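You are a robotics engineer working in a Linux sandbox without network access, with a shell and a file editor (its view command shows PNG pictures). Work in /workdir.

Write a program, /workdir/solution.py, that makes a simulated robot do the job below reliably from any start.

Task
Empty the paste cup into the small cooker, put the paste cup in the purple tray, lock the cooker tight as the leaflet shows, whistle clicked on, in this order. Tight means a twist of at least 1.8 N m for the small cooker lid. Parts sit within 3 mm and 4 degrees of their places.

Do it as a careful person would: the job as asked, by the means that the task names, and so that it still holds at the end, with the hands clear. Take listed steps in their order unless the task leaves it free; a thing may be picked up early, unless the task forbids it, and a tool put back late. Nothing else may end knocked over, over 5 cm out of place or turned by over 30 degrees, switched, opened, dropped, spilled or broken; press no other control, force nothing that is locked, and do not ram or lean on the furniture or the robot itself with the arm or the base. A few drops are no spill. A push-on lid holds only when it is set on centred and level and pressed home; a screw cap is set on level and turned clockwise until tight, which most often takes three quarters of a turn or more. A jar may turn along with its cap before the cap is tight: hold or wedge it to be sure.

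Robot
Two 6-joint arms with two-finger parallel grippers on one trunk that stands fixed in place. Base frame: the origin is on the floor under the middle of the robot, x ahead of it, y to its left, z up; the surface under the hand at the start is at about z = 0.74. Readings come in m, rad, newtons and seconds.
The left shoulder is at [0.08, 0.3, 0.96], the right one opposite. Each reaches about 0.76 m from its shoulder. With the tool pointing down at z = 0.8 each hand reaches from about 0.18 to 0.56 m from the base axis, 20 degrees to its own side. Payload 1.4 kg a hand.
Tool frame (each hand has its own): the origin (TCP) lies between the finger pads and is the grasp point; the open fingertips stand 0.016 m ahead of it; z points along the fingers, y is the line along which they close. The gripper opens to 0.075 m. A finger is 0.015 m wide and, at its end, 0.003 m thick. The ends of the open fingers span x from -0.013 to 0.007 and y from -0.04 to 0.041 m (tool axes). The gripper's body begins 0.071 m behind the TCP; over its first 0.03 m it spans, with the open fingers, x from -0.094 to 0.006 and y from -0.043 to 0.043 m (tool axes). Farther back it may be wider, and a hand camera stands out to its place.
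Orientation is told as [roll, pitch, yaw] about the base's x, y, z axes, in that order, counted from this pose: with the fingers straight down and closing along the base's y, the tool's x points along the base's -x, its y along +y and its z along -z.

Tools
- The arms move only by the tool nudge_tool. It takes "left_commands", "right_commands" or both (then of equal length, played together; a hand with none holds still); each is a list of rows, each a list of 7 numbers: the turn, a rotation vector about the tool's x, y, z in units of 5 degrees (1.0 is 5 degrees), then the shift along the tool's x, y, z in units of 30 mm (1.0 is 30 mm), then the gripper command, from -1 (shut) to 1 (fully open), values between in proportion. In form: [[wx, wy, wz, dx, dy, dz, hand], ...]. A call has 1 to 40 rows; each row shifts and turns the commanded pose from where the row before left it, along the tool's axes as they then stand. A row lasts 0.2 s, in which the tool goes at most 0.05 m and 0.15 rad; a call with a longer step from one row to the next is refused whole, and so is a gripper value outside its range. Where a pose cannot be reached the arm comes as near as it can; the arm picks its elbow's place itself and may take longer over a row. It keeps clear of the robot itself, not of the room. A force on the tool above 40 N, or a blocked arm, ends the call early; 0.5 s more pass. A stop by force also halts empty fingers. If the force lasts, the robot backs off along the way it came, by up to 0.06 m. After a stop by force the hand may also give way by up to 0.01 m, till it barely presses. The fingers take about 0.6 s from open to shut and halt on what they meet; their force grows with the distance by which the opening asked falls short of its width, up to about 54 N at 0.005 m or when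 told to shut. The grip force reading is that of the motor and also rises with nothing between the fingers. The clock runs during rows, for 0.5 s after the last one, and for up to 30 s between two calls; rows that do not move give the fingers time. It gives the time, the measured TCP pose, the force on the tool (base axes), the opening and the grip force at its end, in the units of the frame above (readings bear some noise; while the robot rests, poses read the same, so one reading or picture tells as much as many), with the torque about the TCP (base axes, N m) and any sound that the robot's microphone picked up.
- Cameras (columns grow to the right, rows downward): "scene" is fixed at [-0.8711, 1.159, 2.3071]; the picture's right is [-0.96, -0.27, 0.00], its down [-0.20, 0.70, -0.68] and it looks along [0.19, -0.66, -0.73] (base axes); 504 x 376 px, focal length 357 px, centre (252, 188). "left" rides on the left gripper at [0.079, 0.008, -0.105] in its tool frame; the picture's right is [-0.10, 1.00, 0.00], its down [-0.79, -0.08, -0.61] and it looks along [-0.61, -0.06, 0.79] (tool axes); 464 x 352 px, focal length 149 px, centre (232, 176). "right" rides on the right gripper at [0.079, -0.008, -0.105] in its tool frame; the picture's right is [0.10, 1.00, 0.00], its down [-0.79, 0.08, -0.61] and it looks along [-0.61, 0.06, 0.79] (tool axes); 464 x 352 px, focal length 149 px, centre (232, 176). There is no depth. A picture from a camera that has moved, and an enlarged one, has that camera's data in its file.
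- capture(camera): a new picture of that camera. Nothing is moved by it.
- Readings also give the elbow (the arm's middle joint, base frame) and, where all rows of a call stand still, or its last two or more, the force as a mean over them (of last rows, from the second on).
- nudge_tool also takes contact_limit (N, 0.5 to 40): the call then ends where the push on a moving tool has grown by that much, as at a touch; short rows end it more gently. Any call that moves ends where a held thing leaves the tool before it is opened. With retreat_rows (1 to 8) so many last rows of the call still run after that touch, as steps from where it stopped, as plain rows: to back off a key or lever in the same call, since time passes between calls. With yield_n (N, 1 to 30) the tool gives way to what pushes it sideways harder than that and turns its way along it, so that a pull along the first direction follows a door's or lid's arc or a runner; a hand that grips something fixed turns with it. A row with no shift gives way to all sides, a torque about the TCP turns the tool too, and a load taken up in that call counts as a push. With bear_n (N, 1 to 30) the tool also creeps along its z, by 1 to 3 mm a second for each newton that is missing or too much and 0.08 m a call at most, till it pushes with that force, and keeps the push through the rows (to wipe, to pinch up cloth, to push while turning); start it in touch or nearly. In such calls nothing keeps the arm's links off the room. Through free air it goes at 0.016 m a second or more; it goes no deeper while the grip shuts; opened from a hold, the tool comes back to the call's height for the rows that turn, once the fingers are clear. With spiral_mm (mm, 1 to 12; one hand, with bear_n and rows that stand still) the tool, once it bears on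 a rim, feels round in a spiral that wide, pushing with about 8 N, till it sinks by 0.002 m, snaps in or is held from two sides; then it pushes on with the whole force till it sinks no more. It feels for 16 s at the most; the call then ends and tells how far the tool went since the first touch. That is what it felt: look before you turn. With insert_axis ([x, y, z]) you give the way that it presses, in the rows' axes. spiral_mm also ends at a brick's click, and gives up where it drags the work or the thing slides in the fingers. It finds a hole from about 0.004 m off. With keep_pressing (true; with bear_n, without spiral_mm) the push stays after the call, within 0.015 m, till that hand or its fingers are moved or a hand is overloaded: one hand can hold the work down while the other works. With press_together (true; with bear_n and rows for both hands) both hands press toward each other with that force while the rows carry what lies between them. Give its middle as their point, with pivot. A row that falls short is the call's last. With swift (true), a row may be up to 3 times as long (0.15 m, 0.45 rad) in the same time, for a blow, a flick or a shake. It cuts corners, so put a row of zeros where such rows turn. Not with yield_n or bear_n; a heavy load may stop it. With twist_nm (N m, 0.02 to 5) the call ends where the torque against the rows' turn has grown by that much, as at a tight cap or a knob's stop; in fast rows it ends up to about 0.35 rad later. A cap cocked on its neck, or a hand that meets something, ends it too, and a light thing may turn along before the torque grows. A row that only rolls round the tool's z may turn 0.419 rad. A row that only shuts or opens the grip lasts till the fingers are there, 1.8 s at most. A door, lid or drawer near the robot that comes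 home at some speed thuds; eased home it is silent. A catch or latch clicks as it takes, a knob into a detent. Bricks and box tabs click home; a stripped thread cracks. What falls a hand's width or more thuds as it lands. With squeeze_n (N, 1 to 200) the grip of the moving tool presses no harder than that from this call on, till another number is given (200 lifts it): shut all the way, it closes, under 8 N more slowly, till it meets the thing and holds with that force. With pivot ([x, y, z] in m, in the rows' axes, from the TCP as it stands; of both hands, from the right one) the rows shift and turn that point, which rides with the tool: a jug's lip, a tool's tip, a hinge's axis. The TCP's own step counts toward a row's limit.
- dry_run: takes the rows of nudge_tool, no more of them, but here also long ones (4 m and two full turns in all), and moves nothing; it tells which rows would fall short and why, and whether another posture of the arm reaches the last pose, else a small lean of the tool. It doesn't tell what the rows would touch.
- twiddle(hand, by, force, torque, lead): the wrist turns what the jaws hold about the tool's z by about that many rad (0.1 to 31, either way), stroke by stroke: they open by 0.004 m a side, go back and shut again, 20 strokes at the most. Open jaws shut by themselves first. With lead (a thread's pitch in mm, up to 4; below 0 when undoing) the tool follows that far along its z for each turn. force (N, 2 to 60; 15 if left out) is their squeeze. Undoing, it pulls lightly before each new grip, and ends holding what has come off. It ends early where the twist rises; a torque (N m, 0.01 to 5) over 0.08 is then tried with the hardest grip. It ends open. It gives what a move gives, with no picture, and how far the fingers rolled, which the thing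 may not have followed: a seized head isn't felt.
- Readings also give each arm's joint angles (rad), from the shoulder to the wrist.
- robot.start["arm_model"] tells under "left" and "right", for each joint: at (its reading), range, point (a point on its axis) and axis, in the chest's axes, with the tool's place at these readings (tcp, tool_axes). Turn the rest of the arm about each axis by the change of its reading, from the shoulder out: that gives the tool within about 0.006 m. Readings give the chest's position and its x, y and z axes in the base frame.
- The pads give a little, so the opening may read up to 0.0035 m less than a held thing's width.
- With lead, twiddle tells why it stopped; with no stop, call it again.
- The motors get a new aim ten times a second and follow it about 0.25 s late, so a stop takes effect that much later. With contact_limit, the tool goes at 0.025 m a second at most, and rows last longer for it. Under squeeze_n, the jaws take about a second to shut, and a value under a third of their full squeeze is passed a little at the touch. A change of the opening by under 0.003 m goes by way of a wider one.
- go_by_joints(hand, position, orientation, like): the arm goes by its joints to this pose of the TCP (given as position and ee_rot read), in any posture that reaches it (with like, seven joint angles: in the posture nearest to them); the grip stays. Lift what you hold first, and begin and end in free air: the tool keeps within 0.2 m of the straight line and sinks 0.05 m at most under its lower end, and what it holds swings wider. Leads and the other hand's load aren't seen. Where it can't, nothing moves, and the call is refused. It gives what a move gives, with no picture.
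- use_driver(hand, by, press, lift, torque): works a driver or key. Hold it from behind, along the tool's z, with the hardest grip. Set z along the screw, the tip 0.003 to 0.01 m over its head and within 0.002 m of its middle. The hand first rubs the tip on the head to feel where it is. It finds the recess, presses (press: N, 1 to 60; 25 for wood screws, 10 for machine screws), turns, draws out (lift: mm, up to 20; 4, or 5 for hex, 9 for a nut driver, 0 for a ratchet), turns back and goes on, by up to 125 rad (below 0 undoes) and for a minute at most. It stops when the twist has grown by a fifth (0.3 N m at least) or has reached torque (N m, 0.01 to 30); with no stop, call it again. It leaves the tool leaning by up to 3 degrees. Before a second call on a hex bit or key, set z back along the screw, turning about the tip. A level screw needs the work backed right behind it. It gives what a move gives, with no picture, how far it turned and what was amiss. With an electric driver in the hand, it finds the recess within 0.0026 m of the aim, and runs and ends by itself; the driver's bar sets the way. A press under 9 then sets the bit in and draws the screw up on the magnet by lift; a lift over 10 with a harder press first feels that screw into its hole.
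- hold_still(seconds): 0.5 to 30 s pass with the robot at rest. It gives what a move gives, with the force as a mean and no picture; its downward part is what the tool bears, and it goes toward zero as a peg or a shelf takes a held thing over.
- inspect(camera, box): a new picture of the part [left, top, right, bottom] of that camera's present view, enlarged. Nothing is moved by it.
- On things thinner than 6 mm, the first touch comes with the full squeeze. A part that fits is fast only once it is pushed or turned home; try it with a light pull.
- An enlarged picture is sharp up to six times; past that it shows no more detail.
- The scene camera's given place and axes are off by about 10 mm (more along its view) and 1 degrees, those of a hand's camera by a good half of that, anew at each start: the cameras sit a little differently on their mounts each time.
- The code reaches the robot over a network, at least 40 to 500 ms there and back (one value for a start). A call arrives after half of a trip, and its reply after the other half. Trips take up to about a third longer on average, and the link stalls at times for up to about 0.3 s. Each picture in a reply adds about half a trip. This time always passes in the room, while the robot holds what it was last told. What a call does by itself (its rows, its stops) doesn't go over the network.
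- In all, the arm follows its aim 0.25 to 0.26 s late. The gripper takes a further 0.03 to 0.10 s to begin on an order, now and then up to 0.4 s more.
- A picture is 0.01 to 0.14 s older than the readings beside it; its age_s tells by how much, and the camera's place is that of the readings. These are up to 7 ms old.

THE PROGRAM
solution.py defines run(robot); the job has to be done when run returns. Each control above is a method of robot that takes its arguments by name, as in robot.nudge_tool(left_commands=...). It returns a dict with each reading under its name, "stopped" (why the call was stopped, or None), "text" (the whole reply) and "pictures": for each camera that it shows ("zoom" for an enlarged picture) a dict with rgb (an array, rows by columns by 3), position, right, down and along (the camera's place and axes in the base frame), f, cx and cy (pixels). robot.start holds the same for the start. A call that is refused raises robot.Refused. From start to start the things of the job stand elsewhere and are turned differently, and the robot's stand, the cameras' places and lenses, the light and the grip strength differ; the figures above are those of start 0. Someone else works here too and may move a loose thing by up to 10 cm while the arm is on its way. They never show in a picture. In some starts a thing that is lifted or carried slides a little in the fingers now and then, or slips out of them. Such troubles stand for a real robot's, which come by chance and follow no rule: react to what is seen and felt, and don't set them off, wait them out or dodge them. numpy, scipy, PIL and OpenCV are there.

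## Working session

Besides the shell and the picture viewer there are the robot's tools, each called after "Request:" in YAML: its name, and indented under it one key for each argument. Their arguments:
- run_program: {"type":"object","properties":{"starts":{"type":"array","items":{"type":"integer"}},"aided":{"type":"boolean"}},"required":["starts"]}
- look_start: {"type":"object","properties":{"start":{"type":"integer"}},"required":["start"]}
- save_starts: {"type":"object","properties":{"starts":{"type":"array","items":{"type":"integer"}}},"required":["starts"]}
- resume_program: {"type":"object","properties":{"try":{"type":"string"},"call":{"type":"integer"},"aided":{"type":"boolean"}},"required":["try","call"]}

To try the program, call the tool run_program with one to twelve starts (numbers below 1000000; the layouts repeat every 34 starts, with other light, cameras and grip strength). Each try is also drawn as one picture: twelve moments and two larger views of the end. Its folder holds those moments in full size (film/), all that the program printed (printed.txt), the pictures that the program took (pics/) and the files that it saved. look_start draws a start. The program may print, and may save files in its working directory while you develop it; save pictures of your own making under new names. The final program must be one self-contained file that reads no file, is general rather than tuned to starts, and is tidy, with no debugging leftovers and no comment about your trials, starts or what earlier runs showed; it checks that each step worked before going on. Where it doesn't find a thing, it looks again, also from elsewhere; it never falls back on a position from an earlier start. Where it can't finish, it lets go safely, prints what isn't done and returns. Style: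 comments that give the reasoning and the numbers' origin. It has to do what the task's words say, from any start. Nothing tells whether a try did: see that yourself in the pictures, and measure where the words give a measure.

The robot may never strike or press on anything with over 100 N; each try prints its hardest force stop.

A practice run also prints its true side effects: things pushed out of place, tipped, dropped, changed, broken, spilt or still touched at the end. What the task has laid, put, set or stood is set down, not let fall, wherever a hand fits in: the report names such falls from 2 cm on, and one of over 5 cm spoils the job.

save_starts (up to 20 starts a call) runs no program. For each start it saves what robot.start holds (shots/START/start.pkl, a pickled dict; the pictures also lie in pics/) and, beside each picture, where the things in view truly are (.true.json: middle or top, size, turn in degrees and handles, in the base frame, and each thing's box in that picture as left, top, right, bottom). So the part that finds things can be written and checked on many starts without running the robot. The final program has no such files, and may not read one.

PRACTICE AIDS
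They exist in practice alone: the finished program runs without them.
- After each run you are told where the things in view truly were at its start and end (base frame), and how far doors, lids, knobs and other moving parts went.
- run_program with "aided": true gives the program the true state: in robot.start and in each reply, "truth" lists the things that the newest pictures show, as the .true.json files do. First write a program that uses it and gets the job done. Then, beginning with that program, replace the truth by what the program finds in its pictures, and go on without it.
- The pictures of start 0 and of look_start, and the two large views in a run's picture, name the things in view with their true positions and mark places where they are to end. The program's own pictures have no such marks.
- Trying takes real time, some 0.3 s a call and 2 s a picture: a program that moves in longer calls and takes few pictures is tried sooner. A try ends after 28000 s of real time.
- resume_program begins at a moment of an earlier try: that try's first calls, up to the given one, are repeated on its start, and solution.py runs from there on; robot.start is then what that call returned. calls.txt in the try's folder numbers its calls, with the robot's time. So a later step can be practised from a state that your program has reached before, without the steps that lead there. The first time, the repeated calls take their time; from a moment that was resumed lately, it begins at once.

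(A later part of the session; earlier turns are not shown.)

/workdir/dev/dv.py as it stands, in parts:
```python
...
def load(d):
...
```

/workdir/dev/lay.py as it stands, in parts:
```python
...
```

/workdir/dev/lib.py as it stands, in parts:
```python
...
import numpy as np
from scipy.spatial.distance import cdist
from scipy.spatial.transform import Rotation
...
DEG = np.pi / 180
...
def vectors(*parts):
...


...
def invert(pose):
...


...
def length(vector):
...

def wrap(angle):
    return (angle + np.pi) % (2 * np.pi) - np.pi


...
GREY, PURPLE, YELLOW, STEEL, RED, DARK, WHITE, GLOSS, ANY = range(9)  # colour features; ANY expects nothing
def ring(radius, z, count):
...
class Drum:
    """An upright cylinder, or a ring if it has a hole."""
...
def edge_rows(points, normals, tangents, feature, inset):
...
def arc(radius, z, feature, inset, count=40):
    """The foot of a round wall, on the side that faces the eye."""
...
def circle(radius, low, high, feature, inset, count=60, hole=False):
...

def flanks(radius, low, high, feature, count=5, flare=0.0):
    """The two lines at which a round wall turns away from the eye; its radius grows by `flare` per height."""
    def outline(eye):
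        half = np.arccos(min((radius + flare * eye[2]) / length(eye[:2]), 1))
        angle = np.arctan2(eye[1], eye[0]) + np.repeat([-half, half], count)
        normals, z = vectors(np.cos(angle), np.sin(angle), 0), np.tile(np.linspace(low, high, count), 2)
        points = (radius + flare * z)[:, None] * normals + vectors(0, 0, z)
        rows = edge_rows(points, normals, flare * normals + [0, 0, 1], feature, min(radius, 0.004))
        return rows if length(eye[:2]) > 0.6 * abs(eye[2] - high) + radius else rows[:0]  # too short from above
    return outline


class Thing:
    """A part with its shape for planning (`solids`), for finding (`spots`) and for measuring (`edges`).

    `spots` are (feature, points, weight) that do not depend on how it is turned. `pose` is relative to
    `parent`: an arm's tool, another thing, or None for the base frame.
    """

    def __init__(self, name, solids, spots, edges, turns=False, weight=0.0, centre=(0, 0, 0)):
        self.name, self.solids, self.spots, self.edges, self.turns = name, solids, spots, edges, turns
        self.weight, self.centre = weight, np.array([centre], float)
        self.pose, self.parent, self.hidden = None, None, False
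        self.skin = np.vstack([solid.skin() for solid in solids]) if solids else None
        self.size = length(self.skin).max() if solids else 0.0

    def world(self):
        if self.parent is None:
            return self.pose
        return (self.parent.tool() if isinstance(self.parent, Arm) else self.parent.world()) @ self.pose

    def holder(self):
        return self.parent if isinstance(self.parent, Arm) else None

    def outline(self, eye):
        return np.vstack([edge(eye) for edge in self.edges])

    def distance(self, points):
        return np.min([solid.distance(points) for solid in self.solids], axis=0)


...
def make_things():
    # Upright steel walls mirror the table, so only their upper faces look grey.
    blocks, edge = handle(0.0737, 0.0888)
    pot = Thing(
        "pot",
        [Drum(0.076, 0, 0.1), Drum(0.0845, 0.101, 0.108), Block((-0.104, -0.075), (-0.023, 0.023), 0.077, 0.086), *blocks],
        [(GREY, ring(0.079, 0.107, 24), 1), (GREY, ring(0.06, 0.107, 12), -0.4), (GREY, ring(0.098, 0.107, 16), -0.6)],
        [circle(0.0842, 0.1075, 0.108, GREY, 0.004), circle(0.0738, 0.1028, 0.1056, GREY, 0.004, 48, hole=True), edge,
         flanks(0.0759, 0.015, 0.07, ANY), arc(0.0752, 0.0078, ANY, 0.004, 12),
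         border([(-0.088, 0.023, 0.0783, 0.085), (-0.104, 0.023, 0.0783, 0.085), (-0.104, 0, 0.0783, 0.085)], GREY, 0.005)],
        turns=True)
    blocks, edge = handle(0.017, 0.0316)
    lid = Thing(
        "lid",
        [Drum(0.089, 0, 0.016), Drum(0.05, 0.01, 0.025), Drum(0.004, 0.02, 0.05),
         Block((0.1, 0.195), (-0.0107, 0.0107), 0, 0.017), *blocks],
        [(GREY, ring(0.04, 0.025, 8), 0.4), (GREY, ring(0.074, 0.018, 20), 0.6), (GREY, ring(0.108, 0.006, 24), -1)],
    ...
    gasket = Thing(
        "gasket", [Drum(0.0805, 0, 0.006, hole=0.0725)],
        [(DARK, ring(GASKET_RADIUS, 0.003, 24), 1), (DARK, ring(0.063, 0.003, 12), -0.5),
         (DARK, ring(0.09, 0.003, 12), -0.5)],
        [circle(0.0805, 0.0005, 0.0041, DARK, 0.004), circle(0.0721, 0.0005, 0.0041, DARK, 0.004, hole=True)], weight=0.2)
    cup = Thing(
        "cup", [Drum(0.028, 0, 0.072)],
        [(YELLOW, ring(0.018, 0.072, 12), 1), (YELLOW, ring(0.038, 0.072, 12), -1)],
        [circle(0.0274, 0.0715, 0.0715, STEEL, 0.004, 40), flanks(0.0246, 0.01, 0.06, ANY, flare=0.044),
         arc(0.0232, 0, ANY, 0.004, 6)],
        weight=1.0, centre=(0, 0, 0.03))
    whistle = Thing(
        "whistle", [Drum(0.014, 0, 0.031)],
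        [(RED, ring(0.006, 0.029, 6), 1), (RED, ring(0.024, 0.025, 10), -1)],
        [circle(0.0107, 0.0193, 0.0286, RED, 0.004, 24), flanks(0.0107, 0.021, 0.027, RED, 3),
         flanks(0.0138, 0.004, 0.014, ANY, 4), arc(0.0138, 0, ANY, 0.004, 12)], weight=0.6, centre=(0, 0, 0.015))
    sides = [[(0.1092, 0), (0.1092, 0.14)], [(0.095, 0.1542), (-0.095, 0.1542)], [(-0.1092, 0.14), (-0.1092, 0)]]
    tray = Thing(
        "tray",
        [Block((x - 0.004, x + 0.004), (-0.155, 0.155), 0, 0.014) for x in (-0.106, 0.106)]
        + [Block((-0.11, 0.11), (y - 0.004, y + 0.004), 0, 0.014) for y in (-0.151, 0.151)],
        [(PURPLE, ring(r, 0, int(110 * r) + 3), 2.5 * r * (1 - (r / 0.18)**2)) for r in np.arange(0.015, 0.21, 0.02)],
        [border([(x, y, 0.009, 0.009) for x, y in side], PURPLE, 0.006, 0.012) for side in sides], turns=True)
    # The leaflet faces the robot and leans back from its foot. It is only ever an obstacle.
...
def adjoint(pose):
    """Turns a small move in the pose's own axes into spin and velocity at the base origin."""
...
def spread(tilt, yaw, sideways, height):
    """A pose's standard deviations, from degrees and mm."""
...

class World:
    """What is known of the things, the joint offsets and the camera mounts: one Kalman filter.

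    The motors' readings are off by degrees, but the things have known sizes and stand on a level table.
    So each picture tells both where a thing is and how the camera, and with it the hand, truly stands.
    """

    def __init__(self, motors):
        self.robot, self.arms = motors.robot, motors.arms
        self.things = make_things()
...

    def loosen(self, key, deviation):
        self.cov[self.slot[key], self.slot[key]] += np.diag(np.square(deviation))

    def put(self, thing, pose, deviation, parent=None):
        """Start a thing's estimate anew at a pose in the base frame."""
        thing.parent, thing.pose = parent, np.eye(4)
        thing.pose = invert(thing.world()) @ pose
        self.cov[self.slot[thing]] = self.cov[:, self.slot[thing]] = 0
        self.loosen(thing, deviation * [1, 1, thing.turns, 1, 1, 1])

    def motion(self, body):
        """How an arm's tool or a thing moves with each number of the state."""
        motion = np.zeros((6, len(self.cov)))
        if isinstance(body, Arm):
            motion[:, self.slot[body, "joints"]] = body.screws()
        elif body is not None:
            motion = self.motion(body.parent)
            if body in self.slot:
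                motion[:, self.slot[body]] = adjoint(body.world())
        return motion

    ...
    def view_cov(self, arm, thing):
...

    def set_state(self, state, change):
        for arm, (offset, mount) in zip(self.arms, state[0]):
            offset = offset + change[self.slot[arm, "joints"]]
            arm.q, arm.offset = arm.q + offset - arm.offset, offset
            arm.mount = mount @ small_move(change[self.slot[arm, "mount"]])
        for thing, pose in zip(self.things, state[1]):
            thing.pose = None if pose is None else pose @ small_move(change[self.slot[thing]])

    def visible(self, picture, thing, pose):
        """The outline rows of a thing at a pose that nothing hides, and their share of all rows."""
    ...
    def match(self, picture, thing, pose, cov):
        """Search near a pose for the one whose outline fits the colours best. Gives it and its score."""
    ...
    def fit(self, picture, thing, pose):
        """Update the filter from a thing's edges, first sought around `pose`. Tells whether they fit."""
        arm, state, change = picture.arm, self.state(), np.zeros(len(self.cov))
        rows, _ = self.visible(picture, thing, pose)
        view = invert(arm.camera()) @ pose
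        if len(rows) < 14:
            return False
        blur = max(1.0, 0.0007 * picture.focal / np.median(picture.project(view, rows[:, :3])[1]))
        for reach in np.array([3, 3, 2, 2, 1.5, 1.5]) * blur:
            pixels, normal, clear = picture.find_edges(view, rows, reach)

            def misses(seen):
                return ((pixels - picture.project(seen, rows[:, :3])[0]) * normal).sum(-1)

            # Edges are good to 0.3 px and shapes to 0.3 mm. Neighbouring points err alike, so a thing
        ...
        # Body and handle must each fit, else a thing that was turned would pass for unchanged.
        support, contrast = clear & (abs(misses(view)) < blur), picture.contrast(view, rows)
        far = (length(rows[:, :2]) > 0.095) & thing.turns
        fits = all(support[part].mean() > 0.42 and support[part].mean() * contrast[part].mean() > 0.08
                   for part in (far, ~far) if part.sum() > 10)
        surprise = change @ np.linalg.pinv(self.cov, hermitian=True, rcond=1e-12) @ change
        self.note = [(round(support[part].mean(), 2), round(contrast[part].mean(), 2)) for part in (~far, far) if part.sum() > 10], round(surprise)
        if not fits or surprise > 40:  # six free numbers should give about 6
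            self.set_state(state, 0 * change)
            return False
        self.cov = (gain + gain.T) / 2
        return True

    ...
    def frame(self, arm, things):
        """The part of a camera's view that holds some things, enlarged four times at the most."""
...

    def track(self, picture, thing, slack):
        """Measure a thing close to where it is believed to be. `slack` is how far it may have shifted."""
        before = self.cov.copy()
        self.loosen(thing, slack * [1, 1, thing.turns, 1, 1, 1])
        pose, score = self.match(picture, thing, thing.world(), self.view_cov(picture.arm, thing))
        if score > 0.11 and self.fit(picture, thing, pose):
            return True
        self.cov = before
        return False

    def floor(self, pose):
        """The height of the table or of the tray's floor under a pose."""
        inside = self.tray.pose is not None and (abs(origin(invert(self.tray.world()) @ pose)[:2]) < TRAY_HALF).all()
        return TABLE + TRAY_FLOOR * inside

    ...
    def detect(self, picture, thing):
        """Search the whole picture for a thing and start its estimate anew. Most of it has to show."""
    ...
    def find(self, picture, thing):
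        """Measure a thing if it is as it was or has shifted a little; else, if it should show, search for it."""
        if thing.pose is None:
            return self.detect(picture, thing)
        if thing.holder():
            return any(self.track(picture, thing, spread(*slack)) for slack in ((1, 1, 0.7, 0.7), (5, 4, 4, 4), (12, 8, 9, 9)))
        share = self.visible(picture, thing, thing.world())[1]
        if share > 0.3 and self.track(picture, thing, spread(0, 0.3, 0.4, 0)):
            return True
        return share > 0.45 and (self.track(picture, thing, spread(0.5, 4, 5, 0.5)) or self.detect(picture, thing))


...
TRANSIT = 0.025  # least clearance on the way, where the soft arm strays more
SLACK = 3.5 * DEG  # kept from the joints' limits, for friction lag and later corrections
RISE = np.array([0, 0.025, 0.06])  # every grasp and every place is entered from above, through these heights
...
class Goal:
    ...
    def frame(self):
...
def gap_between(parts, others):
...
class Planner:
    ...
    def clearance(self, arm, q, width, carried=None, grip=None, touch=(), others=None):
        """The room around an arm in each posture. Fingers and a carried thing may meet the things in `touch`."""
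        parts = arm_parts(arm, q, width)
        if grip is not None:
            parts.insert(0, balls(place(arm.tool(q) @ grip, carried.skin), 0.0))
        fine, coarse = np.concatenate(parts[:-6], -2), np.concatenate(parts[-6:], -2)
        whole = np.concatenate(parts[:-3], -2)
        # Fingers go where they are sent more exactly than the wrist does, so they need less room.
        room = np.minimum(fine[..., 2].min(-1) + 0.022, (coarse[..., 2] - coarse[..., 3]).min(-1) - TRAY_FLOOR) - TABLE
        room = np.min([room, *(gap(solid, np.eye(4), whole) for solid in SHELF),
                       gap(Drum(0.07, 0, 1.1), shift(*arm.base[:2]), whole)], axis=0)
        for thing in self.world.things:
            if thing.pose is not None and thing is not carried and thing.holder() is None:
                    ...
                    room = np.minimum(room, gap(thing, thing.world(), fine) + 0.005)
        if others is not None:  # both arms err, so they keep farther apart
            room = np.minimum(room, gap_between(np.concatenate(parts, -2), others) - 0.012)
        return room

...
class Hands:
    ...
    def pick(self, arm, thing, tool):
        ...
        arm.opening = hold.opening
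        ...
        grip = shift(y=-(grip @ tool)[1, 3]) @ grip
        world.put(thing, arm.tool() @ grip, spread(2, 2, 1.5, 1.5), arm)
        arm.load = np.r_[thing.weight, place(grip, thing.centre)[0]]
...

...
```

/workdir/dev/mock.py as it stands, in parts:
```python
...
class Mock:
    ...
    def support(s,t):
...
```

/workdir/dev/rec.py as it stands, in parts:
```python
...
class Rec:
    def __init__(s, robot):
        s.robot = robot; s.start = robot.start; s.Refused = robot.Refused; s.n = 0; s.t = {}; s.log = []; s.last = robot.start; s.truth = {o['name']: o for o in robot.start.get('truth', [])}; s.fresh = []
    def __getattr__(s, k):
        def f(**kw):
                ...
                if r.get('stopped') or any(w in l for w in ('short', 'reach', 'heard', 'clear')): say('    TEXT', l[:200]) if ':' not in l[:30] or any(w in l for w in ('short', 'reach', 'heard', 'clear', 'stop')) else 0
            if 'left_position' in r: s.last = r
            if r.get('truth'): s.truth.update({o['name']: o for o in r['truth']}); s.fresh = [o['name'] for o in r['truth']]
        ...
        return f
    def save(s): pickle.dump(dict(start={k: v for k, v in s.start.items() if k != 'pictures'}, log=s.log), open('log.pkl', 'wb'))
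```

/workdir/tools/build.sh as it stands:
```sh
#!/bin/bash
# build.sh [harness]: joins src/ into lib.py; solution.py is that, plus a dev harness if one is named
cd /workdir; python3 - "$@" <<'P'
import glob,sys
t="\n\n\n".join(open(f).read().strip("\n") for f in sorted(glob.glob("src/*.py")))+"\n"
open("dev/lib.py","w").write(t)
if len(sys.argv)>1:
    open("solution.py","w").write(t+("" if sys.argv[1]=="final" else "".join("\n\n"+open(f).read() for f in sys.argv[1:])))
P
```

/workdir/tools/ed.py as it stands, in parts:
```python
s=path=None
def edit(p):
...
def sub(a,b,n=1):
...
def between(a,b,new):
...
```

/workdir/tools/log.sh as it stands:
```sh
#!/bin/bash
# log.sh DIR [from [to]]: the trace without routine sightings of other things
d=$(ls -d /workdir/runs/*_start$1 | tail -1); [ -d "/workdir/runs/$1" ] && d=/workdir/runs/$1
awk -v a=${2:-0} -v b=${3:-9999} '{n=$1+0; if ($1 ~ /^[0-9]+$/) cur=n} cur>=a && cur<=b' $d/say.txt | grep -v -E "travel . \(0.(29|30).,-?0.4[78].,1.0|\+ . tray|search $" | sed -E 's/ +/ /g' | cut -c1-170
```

```bash
cd /workdir && tools/log.sh 026_start5 52 92 2>/dev/null | grep -v -E "\+ . (cup|whistle)|travel|adjust|settled" | cut -c1-140; r=runs/026_start5; ls $r/v0[6-9]*.jpg $r/v2[01]*.jpg | xargs -n1 basename | tr '\n' ' '
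```

```text
 54 138.0 jaws r 0 -> 5.9
 55 140.6 straight r to(0.469,0.166,0.829) miss(1.1,0.2,-4.0) rot(0.0,-0.0,-0.0)
 55 140.6 carry gasket 
 56 140.6 + r gasket s0.8 at(0.5406,0.1370,0.8117) l0.2 err(-0.4,-7.0,4.7) 0.98/0.91 !10
 59 150.3 + l pot s0.8 at(0.5148,-0.1367,0.7403)y179.0 l0.4 err(-3.2,-4.8,0.3)y0.0 0.93/0.73 0.92/0.86 !1
 59 150.3 + l gasket s0.5 at(0.5172,-0.1337,0.8949) l0.6 err(-3.8,-7.7,0.9) 1.00/0.80 !6
 59 150.3 lower gasket goal:pot left
 60 150.3 + r gasket s0.8 at(0.5174,-0.1340,0.8949) l0.0 err(-3.6,-8.0,0.9) 0.98/0.91 !1
 61 153.6 straight r to(0.473,-0.072,0.873) miss(-0.2,1.8,-1.8) rot(0.0,0.4,-0.0)
 64 155.6 + l pot s0.6 at(0.5142,-0.1372,0.7403)y178.5 l0.4 err(-3.8,-5.2,0.3)y-0.5 0.61/0.77 1.00/1.00 !2
 64 155.6 + l gasket s0.5 at(0.5184,-0.1369,0.8602) l1.9 err(-3.6,-7.9,3.2) 0.98/0.89 !4
 65 155.6 + r pot s0.4 at(0.5139,-0.1373,0.7403)y178.3 l0.4 err(-4.0,-5.3,0.3)y-0.7 0.69/0.71 !7
 65 155.6 + r gasket s0.8 at(0.5176,-0.1341,0.8614) l1.6 err(-4.4,-5.1,4.4) 0.97/0.78 !1
 66 158.8 sink 17.2 gasket rel(2.0,2.0,110.0) l0.4 F(-3.3,-0.9,2.6) lead(0.1,2.3,-0.1,0.2,-0.2,-0.0) 
 66 158.8 SEATED True gasket (-1.7,-1.3) up 0.0 tilt 0.6 yaw 150.2
 66 158.8 release gasket pot
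 67 160.1 jaws r 30 -> 29.9 gasket rel(2.5,0.7,110.6) l0.7
 68 162.5 straight r to(0.473,-0.073,0.944) miss(-0.0,-1.5,1.5) rot(0.1,-0.2,-0.1)
 69 162.5 + l gasket s0.9 at(0.5147,-0.1346,0.8480) l0.5 err(-5.3,-4.6,3.0) 0.93/0.80 !2
 69 162.5 + l pot s0.6 at(0.5143,-0.1379,0.7403)y178.2 l0.4 err(-3.7,-6.0,0.3)y-0.8 0.77/0.66 0.94/1.01 !3
 70 162.5 + r gasket s0.8 at(0.5150,-0.1352,0.8478) l0.4 err(-5.0,-5.2,2.8) 0.96/0.82 !3
 70 162.5 MISS r pot s0.2 at(0.5142,-0.1380,0.7403)y178.2 l0.4 err(-3.8,-6.1,0.3)y-0.8 
 70 162.5 SEATED True gasket (-0.5,-2.2) up 2.6 tilt 0.8 yaw 150.2
 70 162.5 set_lid
 70 162.5 pick right lid 
 72 167.4 + r lid s0.7 at(0.5081,-0.6191,0.7402)y127.0 l0.8 err(-11.5,-12.2,0.2)y0.0 0.72/0.73 0.90/0.70 !34
 73 170.3 straight r to(0.445,-0.535,0.821) miss(-1.9,-1.0,-1.1) rot(-0.3,0.1,-0.2)
 74 170.3 + r lid s0.6 at(0.5076,-0.6186,0.7402)y127.4 l0.8 err(-12.0,-11.7,0.2)y0.4 0.52/0.69 0.72/0.64 !3
 75 172.7 straight r to(0.444,-0.535,0.772) miss(0.5,-0.5,-1.6) rot(-0.2,-0.2,-0.0)
 76 174.2 jaws r 0 -> 39.0
 77 176.8 straight r to(0.446,-0.536,0.831) miss(4.0,-1.0,0.1) rot(-0.2,-0.3,-0.0)
 77 176.8 carry lid 
 78 176.8 + r lid s0.4 at(0.5120,-0.6181,0.8018)y127.1 l2.7 err(-10.6,-9.2,5.8)y0.1 0.73/0.44 0.87/1.08 !2
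 81 186.3 + l lid s0.7 at(0.5129,-0.1370,0.8855)y-144.6 l3.3 err(-8.3,2.2,17.5)y0.4 0.68/0.54 0.90/0.67 !12
 81 186.3 + l pot s0.5 at(0.5121,-0.1377,0.7401)y178.3 l0.3 err(-5.9,-5.7,0.1)y-0.7 0.68/0.70 0.98/0.91 !5
 81 186.3 + l gasket s0.3 at(0.5124,-0.1343,0.8478) l0.4 err(-7.6,-4.3,2.8) 0.98/0.66 !2
 81 186.3 SEATED True gasket (0.1,-2.6) up 2.6 tilt 0.8 yaw 150.2
 81 186.3 lower lid goal:pot left
 82 186.3 + r lid s0.4 at(0.5109,-0.1387,0.8838)y-145.7 l1.9 err(-11.3,0.5,15.8)y-0.7 0.52/0.36 0.78/0.80 !4
 83 189.6 straight r to(0.431,-0.195,0.889) miss(2.9,1.9,3.9) rot(-0.0,-0.9,-0.3)
 87 192.5 + l pot s0.4 at(0.5124,-0.1373,0.7401)y178.1 l0.3 err(-5.6,-5.4,0.1)y-0.9 0.61/0.50 0.98/0.81 !4
 87 192.5 + l lid s0.7 at(0.5156,-0.1361,0.8594)y-144.4 l0.3 err(-9.6,0.1,10.4)y0.6 0.57/0.58 1.00/0.92 !5
 88 192.5 + r pot s0.4 at(0.5116,-0.1373,0.7402)y178.4 l0.4 err(-6.4,-5.3,0.2)y-0.6 0.54/0.16 0.95/1.12 !9
 88 192.5 + r lid s0.4 at(0.5154,-0.1365,0.8579)y-144.4 l0.6 err(-9.8,-0.3,8.9)y0.6 0.54/0.38 0.45/0.80 !2
 89 196.0 sink 23.8 lid rel(2.2,0.1,108.1) l1.8 y37.1 F(-3.7,-3.4,2.4) lead(0.4,3.3,-0.2,0.6,-0.7,-0.0) 
 90 197.6 lean -1.0 lid rel(0.8,0.6,103.4) l2.6 y37.1 F(-1.9,-1.2,5.9) 
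 91 197.6 + l lid s0.7 at(0.5159,-0.1392,0.8505)y-144.3 l2.2 err(-8.3,-2.0,8.5)y0.7 0.54/0.57 0.97/0.90 !5
 91 197.6 + l pot s0.4 at(0.5120,-0.1374,0.7402)y178.2 l0.4 err(-6.0,-5.5,0.2)y-0.8 0.61/0.39 0.92/0.87 !1
 91 197.6 SEATED False lid (-3.6,2.4) up 12.2 tilt 2.5 yaw 37.5
 91 197.6 TROUBLE the lid has not dropped into its seat
 91 197.6 recover 
 92 200.9 straight r to(0.431,-0.196,0.938) miss(-1.0,-2.9,0.3) rot(0.5,0.4,-0.0)
v060.jpg v064.jpg v065.jpg v069.jpg v070.jpg v072.jpg v074.jpg v078.jpg v081.jpg v082.jpg v087.jpg v088.jpg v091.jpg v096.jpg v097.jpg v204.jpg v205.jpg v207.jpg v208.jpg 
```

```bash
cd /workdir && r=runs/026_start5; python3 tools/mont.py tmp/m.png 2 0.8 $r/v078.jpg $r/v081.jpg $r/v087.jpg $r/v088.jpg runs/026_start2/v080.jpg runs/026_start2/v081.jpg
```

```text
(no output)
```

View /workdir/tmp/m.png

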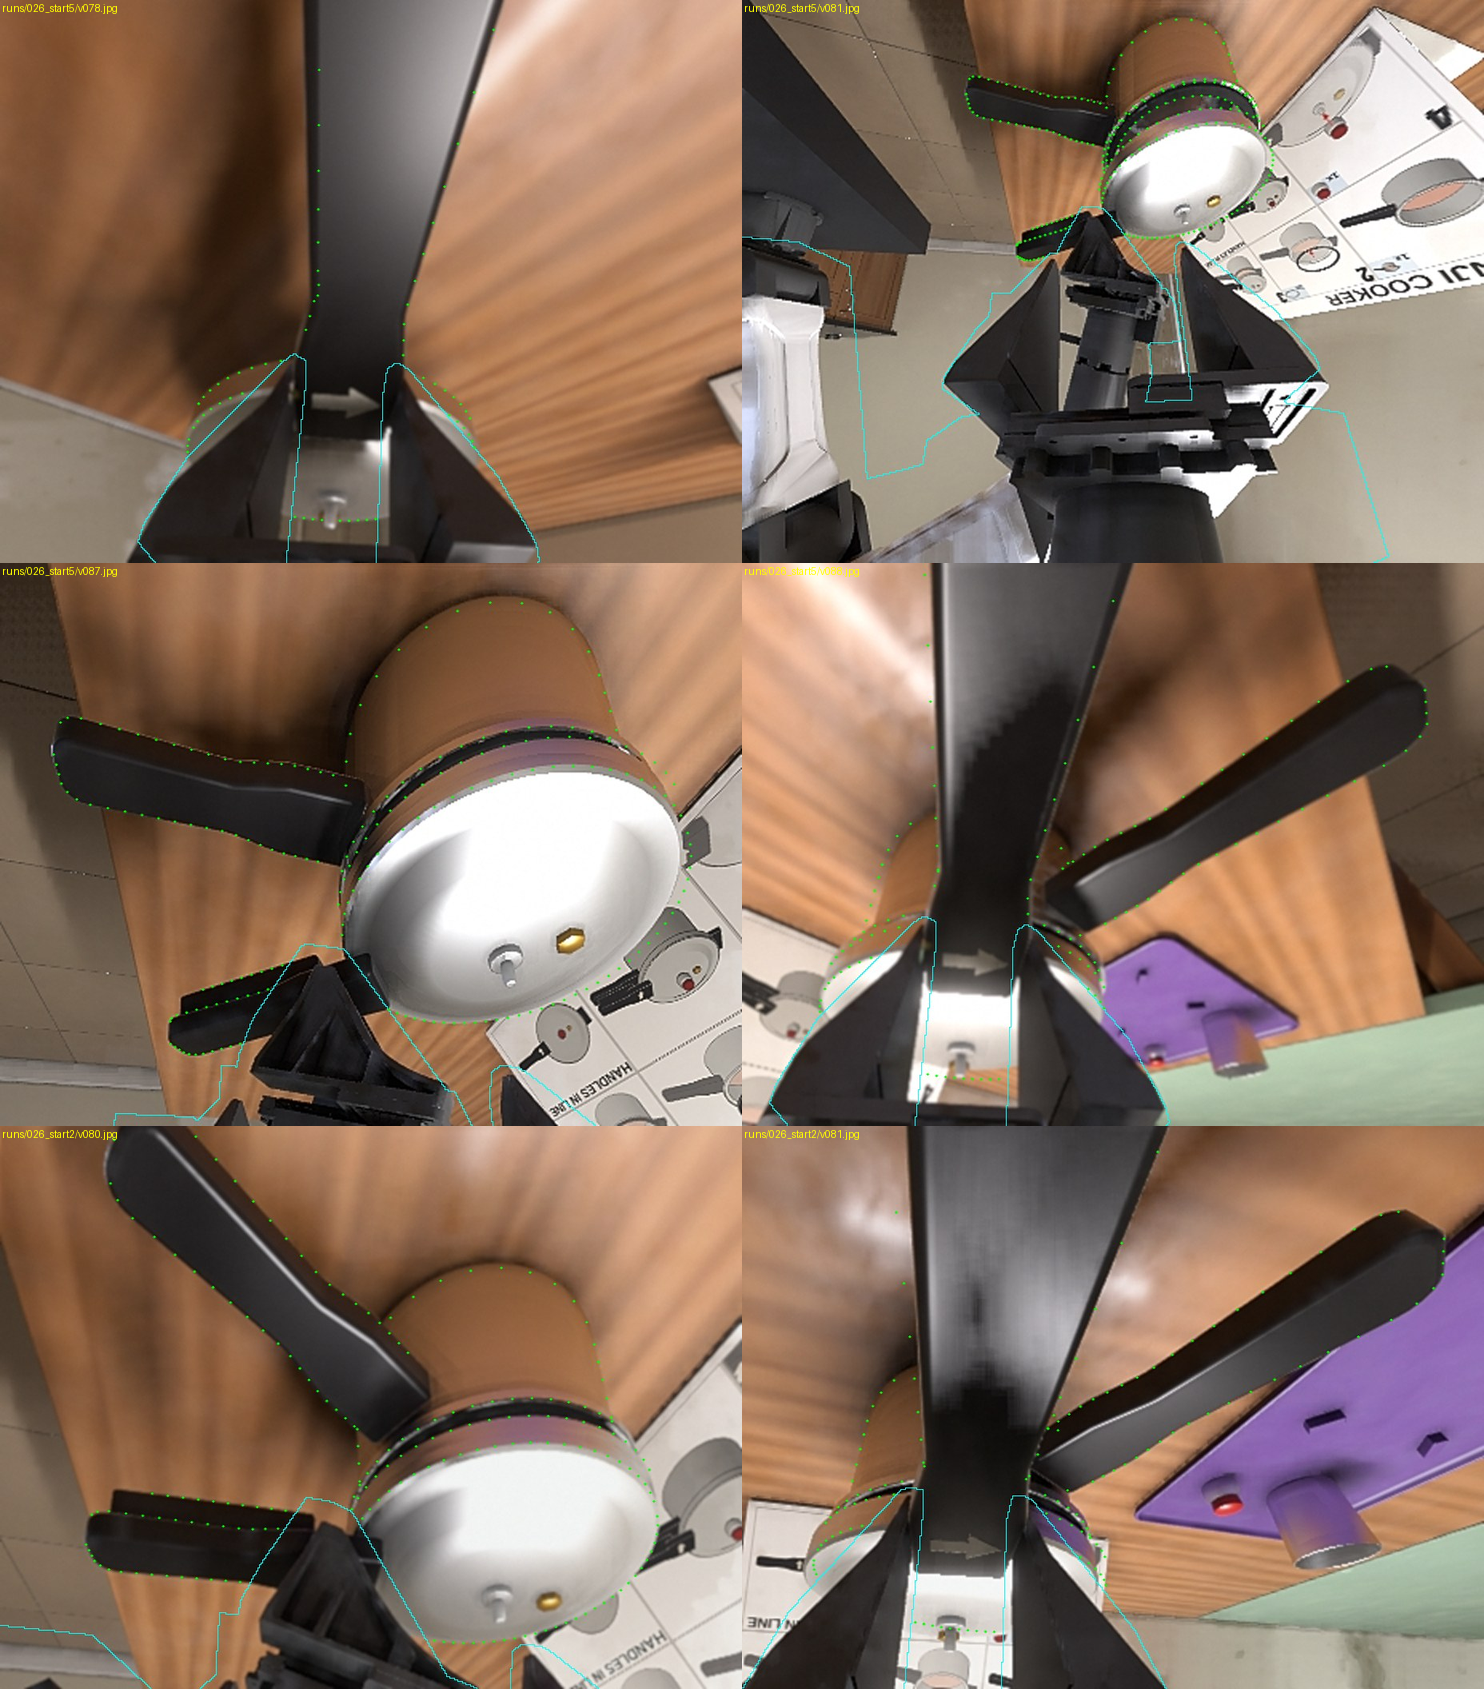

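```bash
cd /workdir && python3 - <<'E'
import json,glob,pickle,cv2,numpy as np
t=json.load(open(glob.glob('shots/0/pics/*scene.true.json')[0]))
for o in (t if isinstance(t,list) else t.get('things',t)):
    if 'whistle' in str(o)[:80] or 'cup' in str(o)[:60]: print(str(o)[:400])
L=pickle.load(open('runs/026_start0/log.pkl','rb'))['log']; ims=[]
for e in L:
    if e['n'] in (132,141,193):
        im=e['cam']['rgb']; print(e['n'],e['cam']['f'],e['box'],im.shape)
        r=im[...,0].astype(int)-im[...,1]*2; m=(r>15)&(im[...,2]<60); ys,xs=np.nonzero(cv2.erode(m.astype(np.uint8),np.ones((7,7)))); cx,cy=int(np.median(xs)),int(np.median(ys))
        c=cv2.getRectSubPix(im,(160,200),(cx,cy-45)); ims.append(cv2.resize(c,None,fx=3,fy=3,interpolation=cv2.INTER_CUBIC))
cv2.imwrite('tmp/m.png',np.hstack(ims)[...,::-1])
E
```

```text
{'name': 'paste cup', 'centre': [0.437, -0.315, 0.776], 'size': [0.056, 0.056, 0.072], 'yaw': -90.0, 'tilt': 0, 'foot_top_z': [0.74, 0.812], 'box': [117, 148, 128, 161]}
{'name': 'red-topped whistle', 'centre': [0.41, 0.184, 0.759], 'size': [0.028, 0.028, 0.031], 'yaw': 87.0, 'tilt': 0, 'foot_top_z': [0.744, 0.775], 'box': [79, 210, 86, 217]}
132 594.2 [178, 84, 294, 172] (352, 464, 3)
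141 594.2 [165, 125, 281, 213] (352, 464, 3)
193 594.2 [166, 127, 282, 215] (352, 464, 3)
```

View /workdir/tmp/m.png

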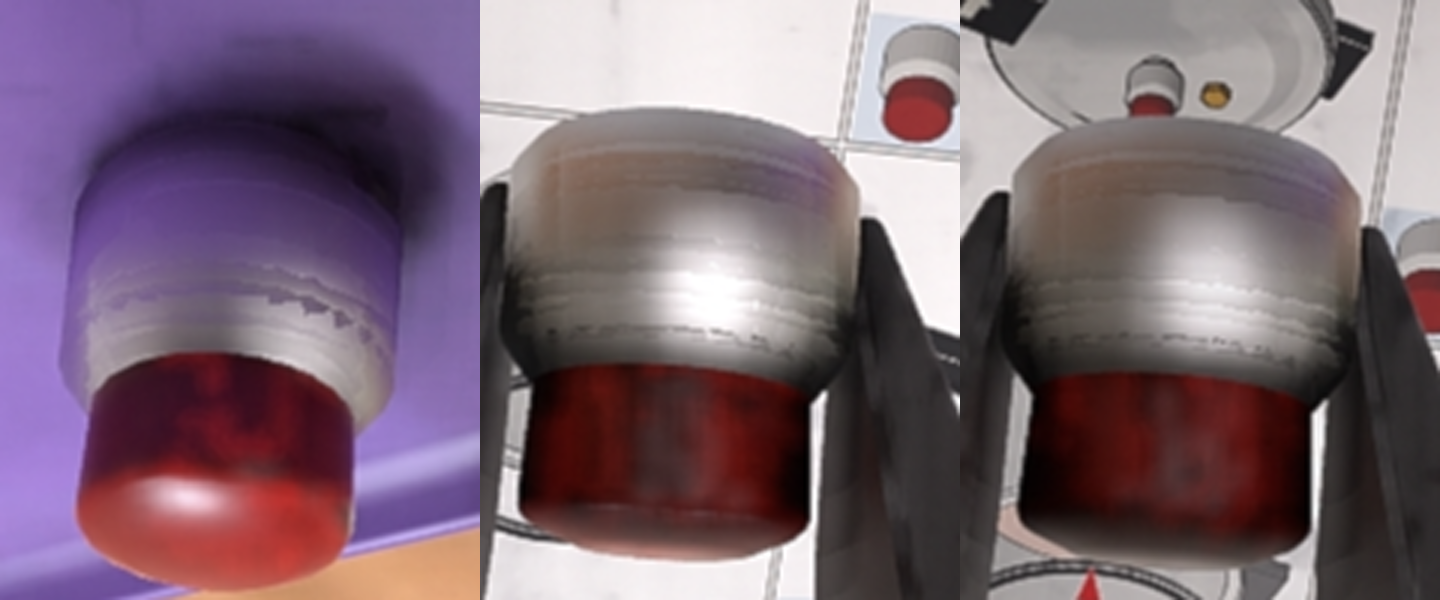

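```bash
cd /workdir && cp -r src old/src_b && cat tools/ed.py tmp/t1.py && PYTHONPATH=tools python3 - <<'E'
from ed import *
edit('30')
between('def flanks(','class Thing:','''def silhouette(profile, feature, inset, count):
    """The outline of a convex turned shape from any side; its profile is given as corners (radius, z)."""
    corners = np.vstack([ring(radius, z, 48) for radius, z in profile])

    def outline(eye):
        rays, sight = corners - eye, corners.mean(0) - eye
        flat = rays @ null_space(sight[None]) / (rays @ sight)[:, None]
        hull = cv2.convexHull(flat.astype(np.float32), returnPoints=False)[:, 0]
        hull = np.r_[hull, hull[0]]
        way = np.r_[0, np.cumsum(length(np.diff(flat[hull], axis=0)))]
        at = np.interp((np.arange(count) + 0.5) / count * way[-1], way, np.arange(len(hull)))
        first, second = corners[hull[at.astype(int)]], corners[hull[at.astype(int) + 1]]
        points = first + (at % 1)[:, None] * (second - first)
        return edge_rows(points, points - corners.mean(0), unit(second - first), feature, inset)
    return outline


''')
sub('''        return np.vstack([edge(eye) for edge in self.edges])''','''        """All edge rows, with their normals turned square to the line of sight."""
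        rows = np.vstack([edge(eye) for edge in self.edges])
        square = unit(np.cross(rows[:, 6:9], rows[:, :3] - eye))
        rows[:, 3:6] = square * np.sign((square * rows[:, 3:6]).sum(1))[:, None]
        return rows''')
sub('''         flanks(0.0759, 0.015, 0.07, ANY), arc(0.0752, 0.0078, ANY, 0.004, 12),''','''         flanks(0.0759, 0.015, 0.07), arc(0.0752, 0.0078, ANY, 0.004, 12),''')
sub('''def silhouette(''','''def flanks(radius, low, high):
    """The two lines at which a round wall turns away from the eye."""
    def outline(eye):
        half = np.arccos(min(radius / length(eye[:2]), 1))
        angle = np.arctan2(eye[1], eye[0]) + np.repeat([-half, half], 5)
        normals, z = vectors(np.cos(angle), np.sin(angle), 0), np.tile(np.linspace(low, high, 5), 2)
        rows = edge_rows(radius * normals + vectors(0, 0, z), normals, [0, 0, 1], ANY, 0.004)
        return rows if length(eye[:2]) > 0.6 * abs(eye[2] - high) + radius else rows[:0]  # too short from above
    return outline


def silhouette(''')
sub('''        [circle(0.0274, 0.0715, 0.0715, STEEL, 0.004, 40), flanks(0.0246, 0.01, 0.06, ANY, flare=0.044),
         arc(0.0232, 0, ANY, 0.004, 6)],''','''        [circle(0.0274, 0.0715, 0.0715, STEEL, 0.004, 36),
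         silhouette([(0.0232, 0), (0.0247, 0.002), (0.0276, 0.0715)], STEEL, 0.004, 28)],''')
sub('''        "whistle", [Drum(0.014, 0, 0.031)],''','''        "whistle", [Drum(0.014, 0, 0.018), Drum(0.011, 0.018, 0.031)],''')
sub('''        [circle(0.0107, 0.0193, 0.0286, RED, 0.004, 24), flanks(0.0107, 0.021, 0.027, RED, 3),
         flanks(0.0138, 0.004, 0.014, ANY, 4), arc(0.0138, 0, ANY, 0.004, 12)], weight=0.6, centre=(0, 0, 0.015))''','''        [silhouette([(0.0109, 0.0193), (0.0109, 0.029), (0.009, 0.0305), (0.003, 0.031)], RED, 0.004, 36),
         silhouette([(0.012, 0), (0.014, 0.003), (0.014, 0.015), (0.0109, 0.0193)], ANY, 0.004, 24)],
        weight=0.6, centre=(0, 0, 0.012))''')
edit('10')
sub('''def wrap(angle):
    return (angle + np.pi) % (2 * np.pi) - np.pi
''','''def unit(vector):
    return vector / (length(vector)[..., None] + 1e-12)
''')
edit('00')
sub('from scipy.spatial.distance','from scipy.linalg import null_space\nfrom scipy.spatial.distance')
E
grep -n "wrap(" src/*.py dev/mock.py dev/h_trace.py; tools/build.sh
```

```text
s=path=None
def edit(p):
    global s,path
    import glob
    path=glob.glob('/workdir/src/%s*'%p)[0] if '/' not in p else p; s=open(path).read()
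def sub(a,b,n=1):
    global s
    assert s.count(a)==n,(s.count(a),a); s=s.replace(a,b); open(path,'w').write(s)
def between(a,b,new):
    global s
    assert s.count(a)==1,(s.count(a),a)
    i=s.index(a); j=s.index(b,i) if b else len(s); s=s[:i]+new+s[j:]; open(path,'w').write(s)
import sys,glob; sys.path[:0]=['dev']
from dv import *
ims=[]; V=len(sys.argv)>1
for d in [f'runs/021_start{s}' for s in sys.argv[1:]] or sorted(glob.glob('runs/021_*')):
    log,F,M,W=load(d); t0=time.time(); out=[]; tr=log[-1]['truth']
    for i,e in enumerate(log):
        at(F,M,e); arm=M.arms[e['h']=='right']
        if i<2:
            ok=W.calibrate(arm); continue
        pic=W.shoot(arm); seen=[]; o=f'|{i}'
        for t in [W.leaflet]*(W.leaflet.pose is None)+list(W.things[:6]):
            W.note=None; known=t.pose is not None; old=t.pose; share=W.visible(pic,t,t.world())[1] if known and t.edges else 0
            ok=W.find(pic,t)
            if ok:
                seen.append(t)
                if not known: o+=' '+t.name[:3]
                elif length(origin(old)-origin(t.pose))>.03: o+=' '+t.name[:3]+'!!'
            elif share>.5: o+=f' [{t.name[:3]} lost {share:.1f} {W.note}]'
            if V and ok: print(i,err(t,tr),W.note)
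        out.append(o)
        if V: ims.append(overlay(W,pic,e['cam']['rgb'],seen)[:420])
    import re
    print(d[9:],re.sub(r'np.float\d\d','',' '.join(out)),'\n     ',' '.join(err(t,tr) for t in W.things),round(time.time()-t0),flush=True)
if V: mont(ims[:8],'tmp/m.png',2,1)
```

```bash
cd /workdir && PYTHONPATH=tools python3 - <<'E'
from ed import *
edit('40')
sub('''class World:
''','''def slip(swing, slide):
    """Standard deviations in tool axes for a held thing, which mostly swings (degrees) and slides (mm) on the pads."""
    return np.r_[np.array([0.3, 1, 0.3]) * swing * DEG, np.array([1, 0.15, 1]) * slide / 1000]


class World:
''')
between('    def loosen(','    def motion(','''    def loosen(self, key, deviation):
        """Add to the uncertainty of a part of the state."""
        root = np.diag(deviation)
        if isinstance(key, Thing):
            root = adjoint(invert(key.pose)) @ root if key.holder() else root
            root[2] *= key.turns  # a round thing's spin neither shows nor matters
        self.cov[self.slot[key], self.slot[key]] += root @ root.T

    def put(self, thing, pose, deviation, parent=None):
        """Start a thing's estimate anew at a pose in the base frame."""
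        thing.parent, thing.pose = parent, np.eye(4)
        thing.pose = invert(thing.world()) @ pose
        self.cov[self.slot[thing]] = self.cov[:, self.slot[thing]] = 0
        self.loosen(thing, deviation)

''')
sub('''    def set_state(self, state, change):
''','''    def set_state(self, state, change=None):
        change = np.zeros(len(self.cov)) if change is None else change
''')
sub('''first sought around `pose`. Tells whether they fit."""''','''first sought around `pose`.

        Gives the share of the outline that fits; or zero, and changes nothing, if that is too little.
        """''')
sub('''        if len(rows) < 14:
            return False''','''        if len(rows) < 14:
            return 0.0''')
sub('''            self.set_state(state, 0 * change)
            return False
        self.cov = (gain + gain.T) / 2
        return True''','''            self.set_state(state)
            return 0.0
        self.cov = (gain + gain.T) / 2
        return support.mean()''')
between('    def track(','    def floor(','''    def track(self, picture, thing, slacks):
        """Measure a thing close to where it is believed to be, allowing it each of some ever larger shifts.

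        A larger shift is believed only if the outline then fits clearly better.
        """
        state, cov = self.state(), self.cov
        best = 0.0, state, cov
        for rank, slack in enumerate(slacks):
            if best[0] < 0.95 - 0.08 * rank:
                self.cov = cov.copy()
                self.loosen(thing, slack)
                pose, score = self.match(picture, thing, thing.world(), self.view_cov(picture.arm, thing))
                merit = score > 0.11 and self.fit(picture, thing, pose) - 0.08 * rank
                if merit > best[0]:
                    best = merit, self.state(), self.cov
                self.set_state(state)
        self.set_state(best[1])
        self.cov = best[2]
        return best[0] > 0

''')
between('''        if thing.holder():
            return any(''',None,'''        if thing.holder():
            return self.track(picture, thing, [slip(0.7, 0.3), slip(4, 3), slip(12, 9)])
        share = self.visible(picture, thing, thing.world())[1]
        slacks = [spread(0, 0.3, 0.4, 0), spread(0.5, 4, 5, 0.5)][:int(share > 0.3) + int(share > 0.45)]
        return self.track(picture, thing, slacks) or share > 0.45 and self.detect(picture, thing)
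''')
edit('60')
sub('spread(2, 2, 1.5, 1.5), arm)','np.hypot(slip(1.5, 1), spread(1, 1, 0.3, 0)), arm)')
edit('50')
sub('''        if others is not None:  # both arms err, so they keep farther apart
            room = np.minimum(room, gap_between(np.concatenate(parts, -2), others) - 0.012)''','''        if others is not None:
            room = np.minimum(room, gap_between(np.concatenate(parts, -2), others) - SHY)''')
sub('''SLACK = 3.5''','''SHY = 0.04  # more between the arms, since the robot's own guard halts them up to 6 cm apart
SLACK = 3.5''')
edit('dev/rec.py')
sub("if 'left_position' in r: s.last = r","if 'left_position' in r: s.last = r; s.moves.append((s.n, {a: b for a, b in r.items() if a not in ('pictures', 'text', 'truth')}))")
sub("s.log = [];","s.log = []; s.moves = [];")
sub("log=s.log)","log=s.log, moves=s.moves)")
E
tools/build.sh; cat dev/dv.py | head -60; (export OMP_NUM_THREADS=1; time python3 tmp/t1.py 2>&1 | cut -c1-330)
```

```text
"offline helpers"
import sys,pickle,time; sys.path[:0]=['/workdir/dev','/workdir/tools']
from lib import *
import lib
from mont import mont
np.set_printoptions(precision=4,suppress=True,linewidth=200)
NAMES={'tray':'purple tray','lid':'small cooker lid','pot':'small cooker','cup':'paste cup','gasket':'gasket','whistle':'red-topped whistle','leaflet':'leaflet'}
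def true_pose(truth,name):
    o=truth.get(NAMES[name])
    if o is None: return None
    a=o['yaw']*DEG; off={'pot':0.054,'lid':0.0625}.get(name,0); x,y=o['centre'][0]-off*np.cos(a),o['centre'][1]-off*np.sin(a)
    if name=='leaflet': return upright(x-0.0965,y,.74,0)
    return upright(x,y,o['foot_top_z'][0],a if name in('pot','lid','tray') else 0)
class Fake:
    def __init__(s,start): s.start=start; s.e=None
    def capture(s,**k): return {'pictures':{'x':s.e['cam']}}
    inspect=capture
def load(d):
    L=pickle.load(open(d+'/log.pkl','rb'))
    if isinstance(L,list): L=dict(log=L,start=pickle.load(open('/workdir/shots/%s/start.pkl'%d.split('start')[1],'rb')))
    L['start'].setdefault('pictures',None)
    F=Fake(L['start']); M=Motors(F); return L['log'],F,M,World(M)
def at(F,M,e): F.e=e; M.take({**e['r'],'text':''})
def dots(im,px,col,s,r=1.0):
    for u,v in px:
        if abs(u)<3000 and abs(v)<3000: cv2.circle(im,(int(round((u*s-.5)*16)),int(round((v*s-.5)*16))),int(r*16),col,-1,cv2.LINE_AA,4)
def overlay(W,pic,rgb,things,s=2,mask=True):
    im=cv2.resize(rgb,None,fx=s,fy=s,interpolation=cv2.INTER_CUBIC)
    if mask:
        m=cv2.resize(pic.free,None,fx=s,fy=s,interpolation=cv2.INTER_NEAREST); im[cv2.morphologyEx(m,cv2.MORPH_GRADIENT,np.ones((2,2)))>0]=(0,255,255)
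    for t in things:
        if t.pose is None or not t.edges: continue
        rows,_=W.visible(pic,t,t.world())
        if len(rows): dots(im,pic.project(invert(pic.arm.camera())@t.world(),rows[:,:3])[0],(0,255,0),s)
    return im
def err(t,truth):
    T=true_pose(truth,t.name)
    if t.pose is None or T is None: return '-'
    P=t.world(); d=(origin(P)-origin(T))*1e3; a=wrap(heading(P)-heading(T))/DEG
    if t.name=='tray': a=(a+90)%180-90
    return '%s(%.1f,%.1f,%.1f%s)'%(t.name[:3],*d,',%.1f'%a if t.turns else '')
Traceback (most recent call last):
  File "/workdir/tmp/t1.py", line 23, in <module>
    print(d[9:],re.sub(r'np.float\d\d','',' '.join(out)),'\n     ',' '.join(err(t,tr) for t in W.things),round(time.time()-t0),flush=True)
                                                                   ~~~~~~~~^^^^^^^^^^^^^^^^^^^^^^^^^^^^^
  File "/workdir/tmp/t1.py", line 23, in <genexpr>
    print(d[9:],re.sub(r'np.float\d\d','',' '.join(out)),'\n     ',' '.join(err(t,tr) for t in W.things),round(time.time()-t0),flush=True)
                                                                            ~~~^^^^^^
  File "/workdir/dev/dv.py", line 39, in err
    P=t.world(); d=(origin(P)-origin(T))*1e3; a=wrap(heading(P)-heading(T))/DEG
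                                                ^^^^
NameError: name 'wrap' is not defined
real	0m13.912s
user	0m13.436s
sys	0m0.389s
```

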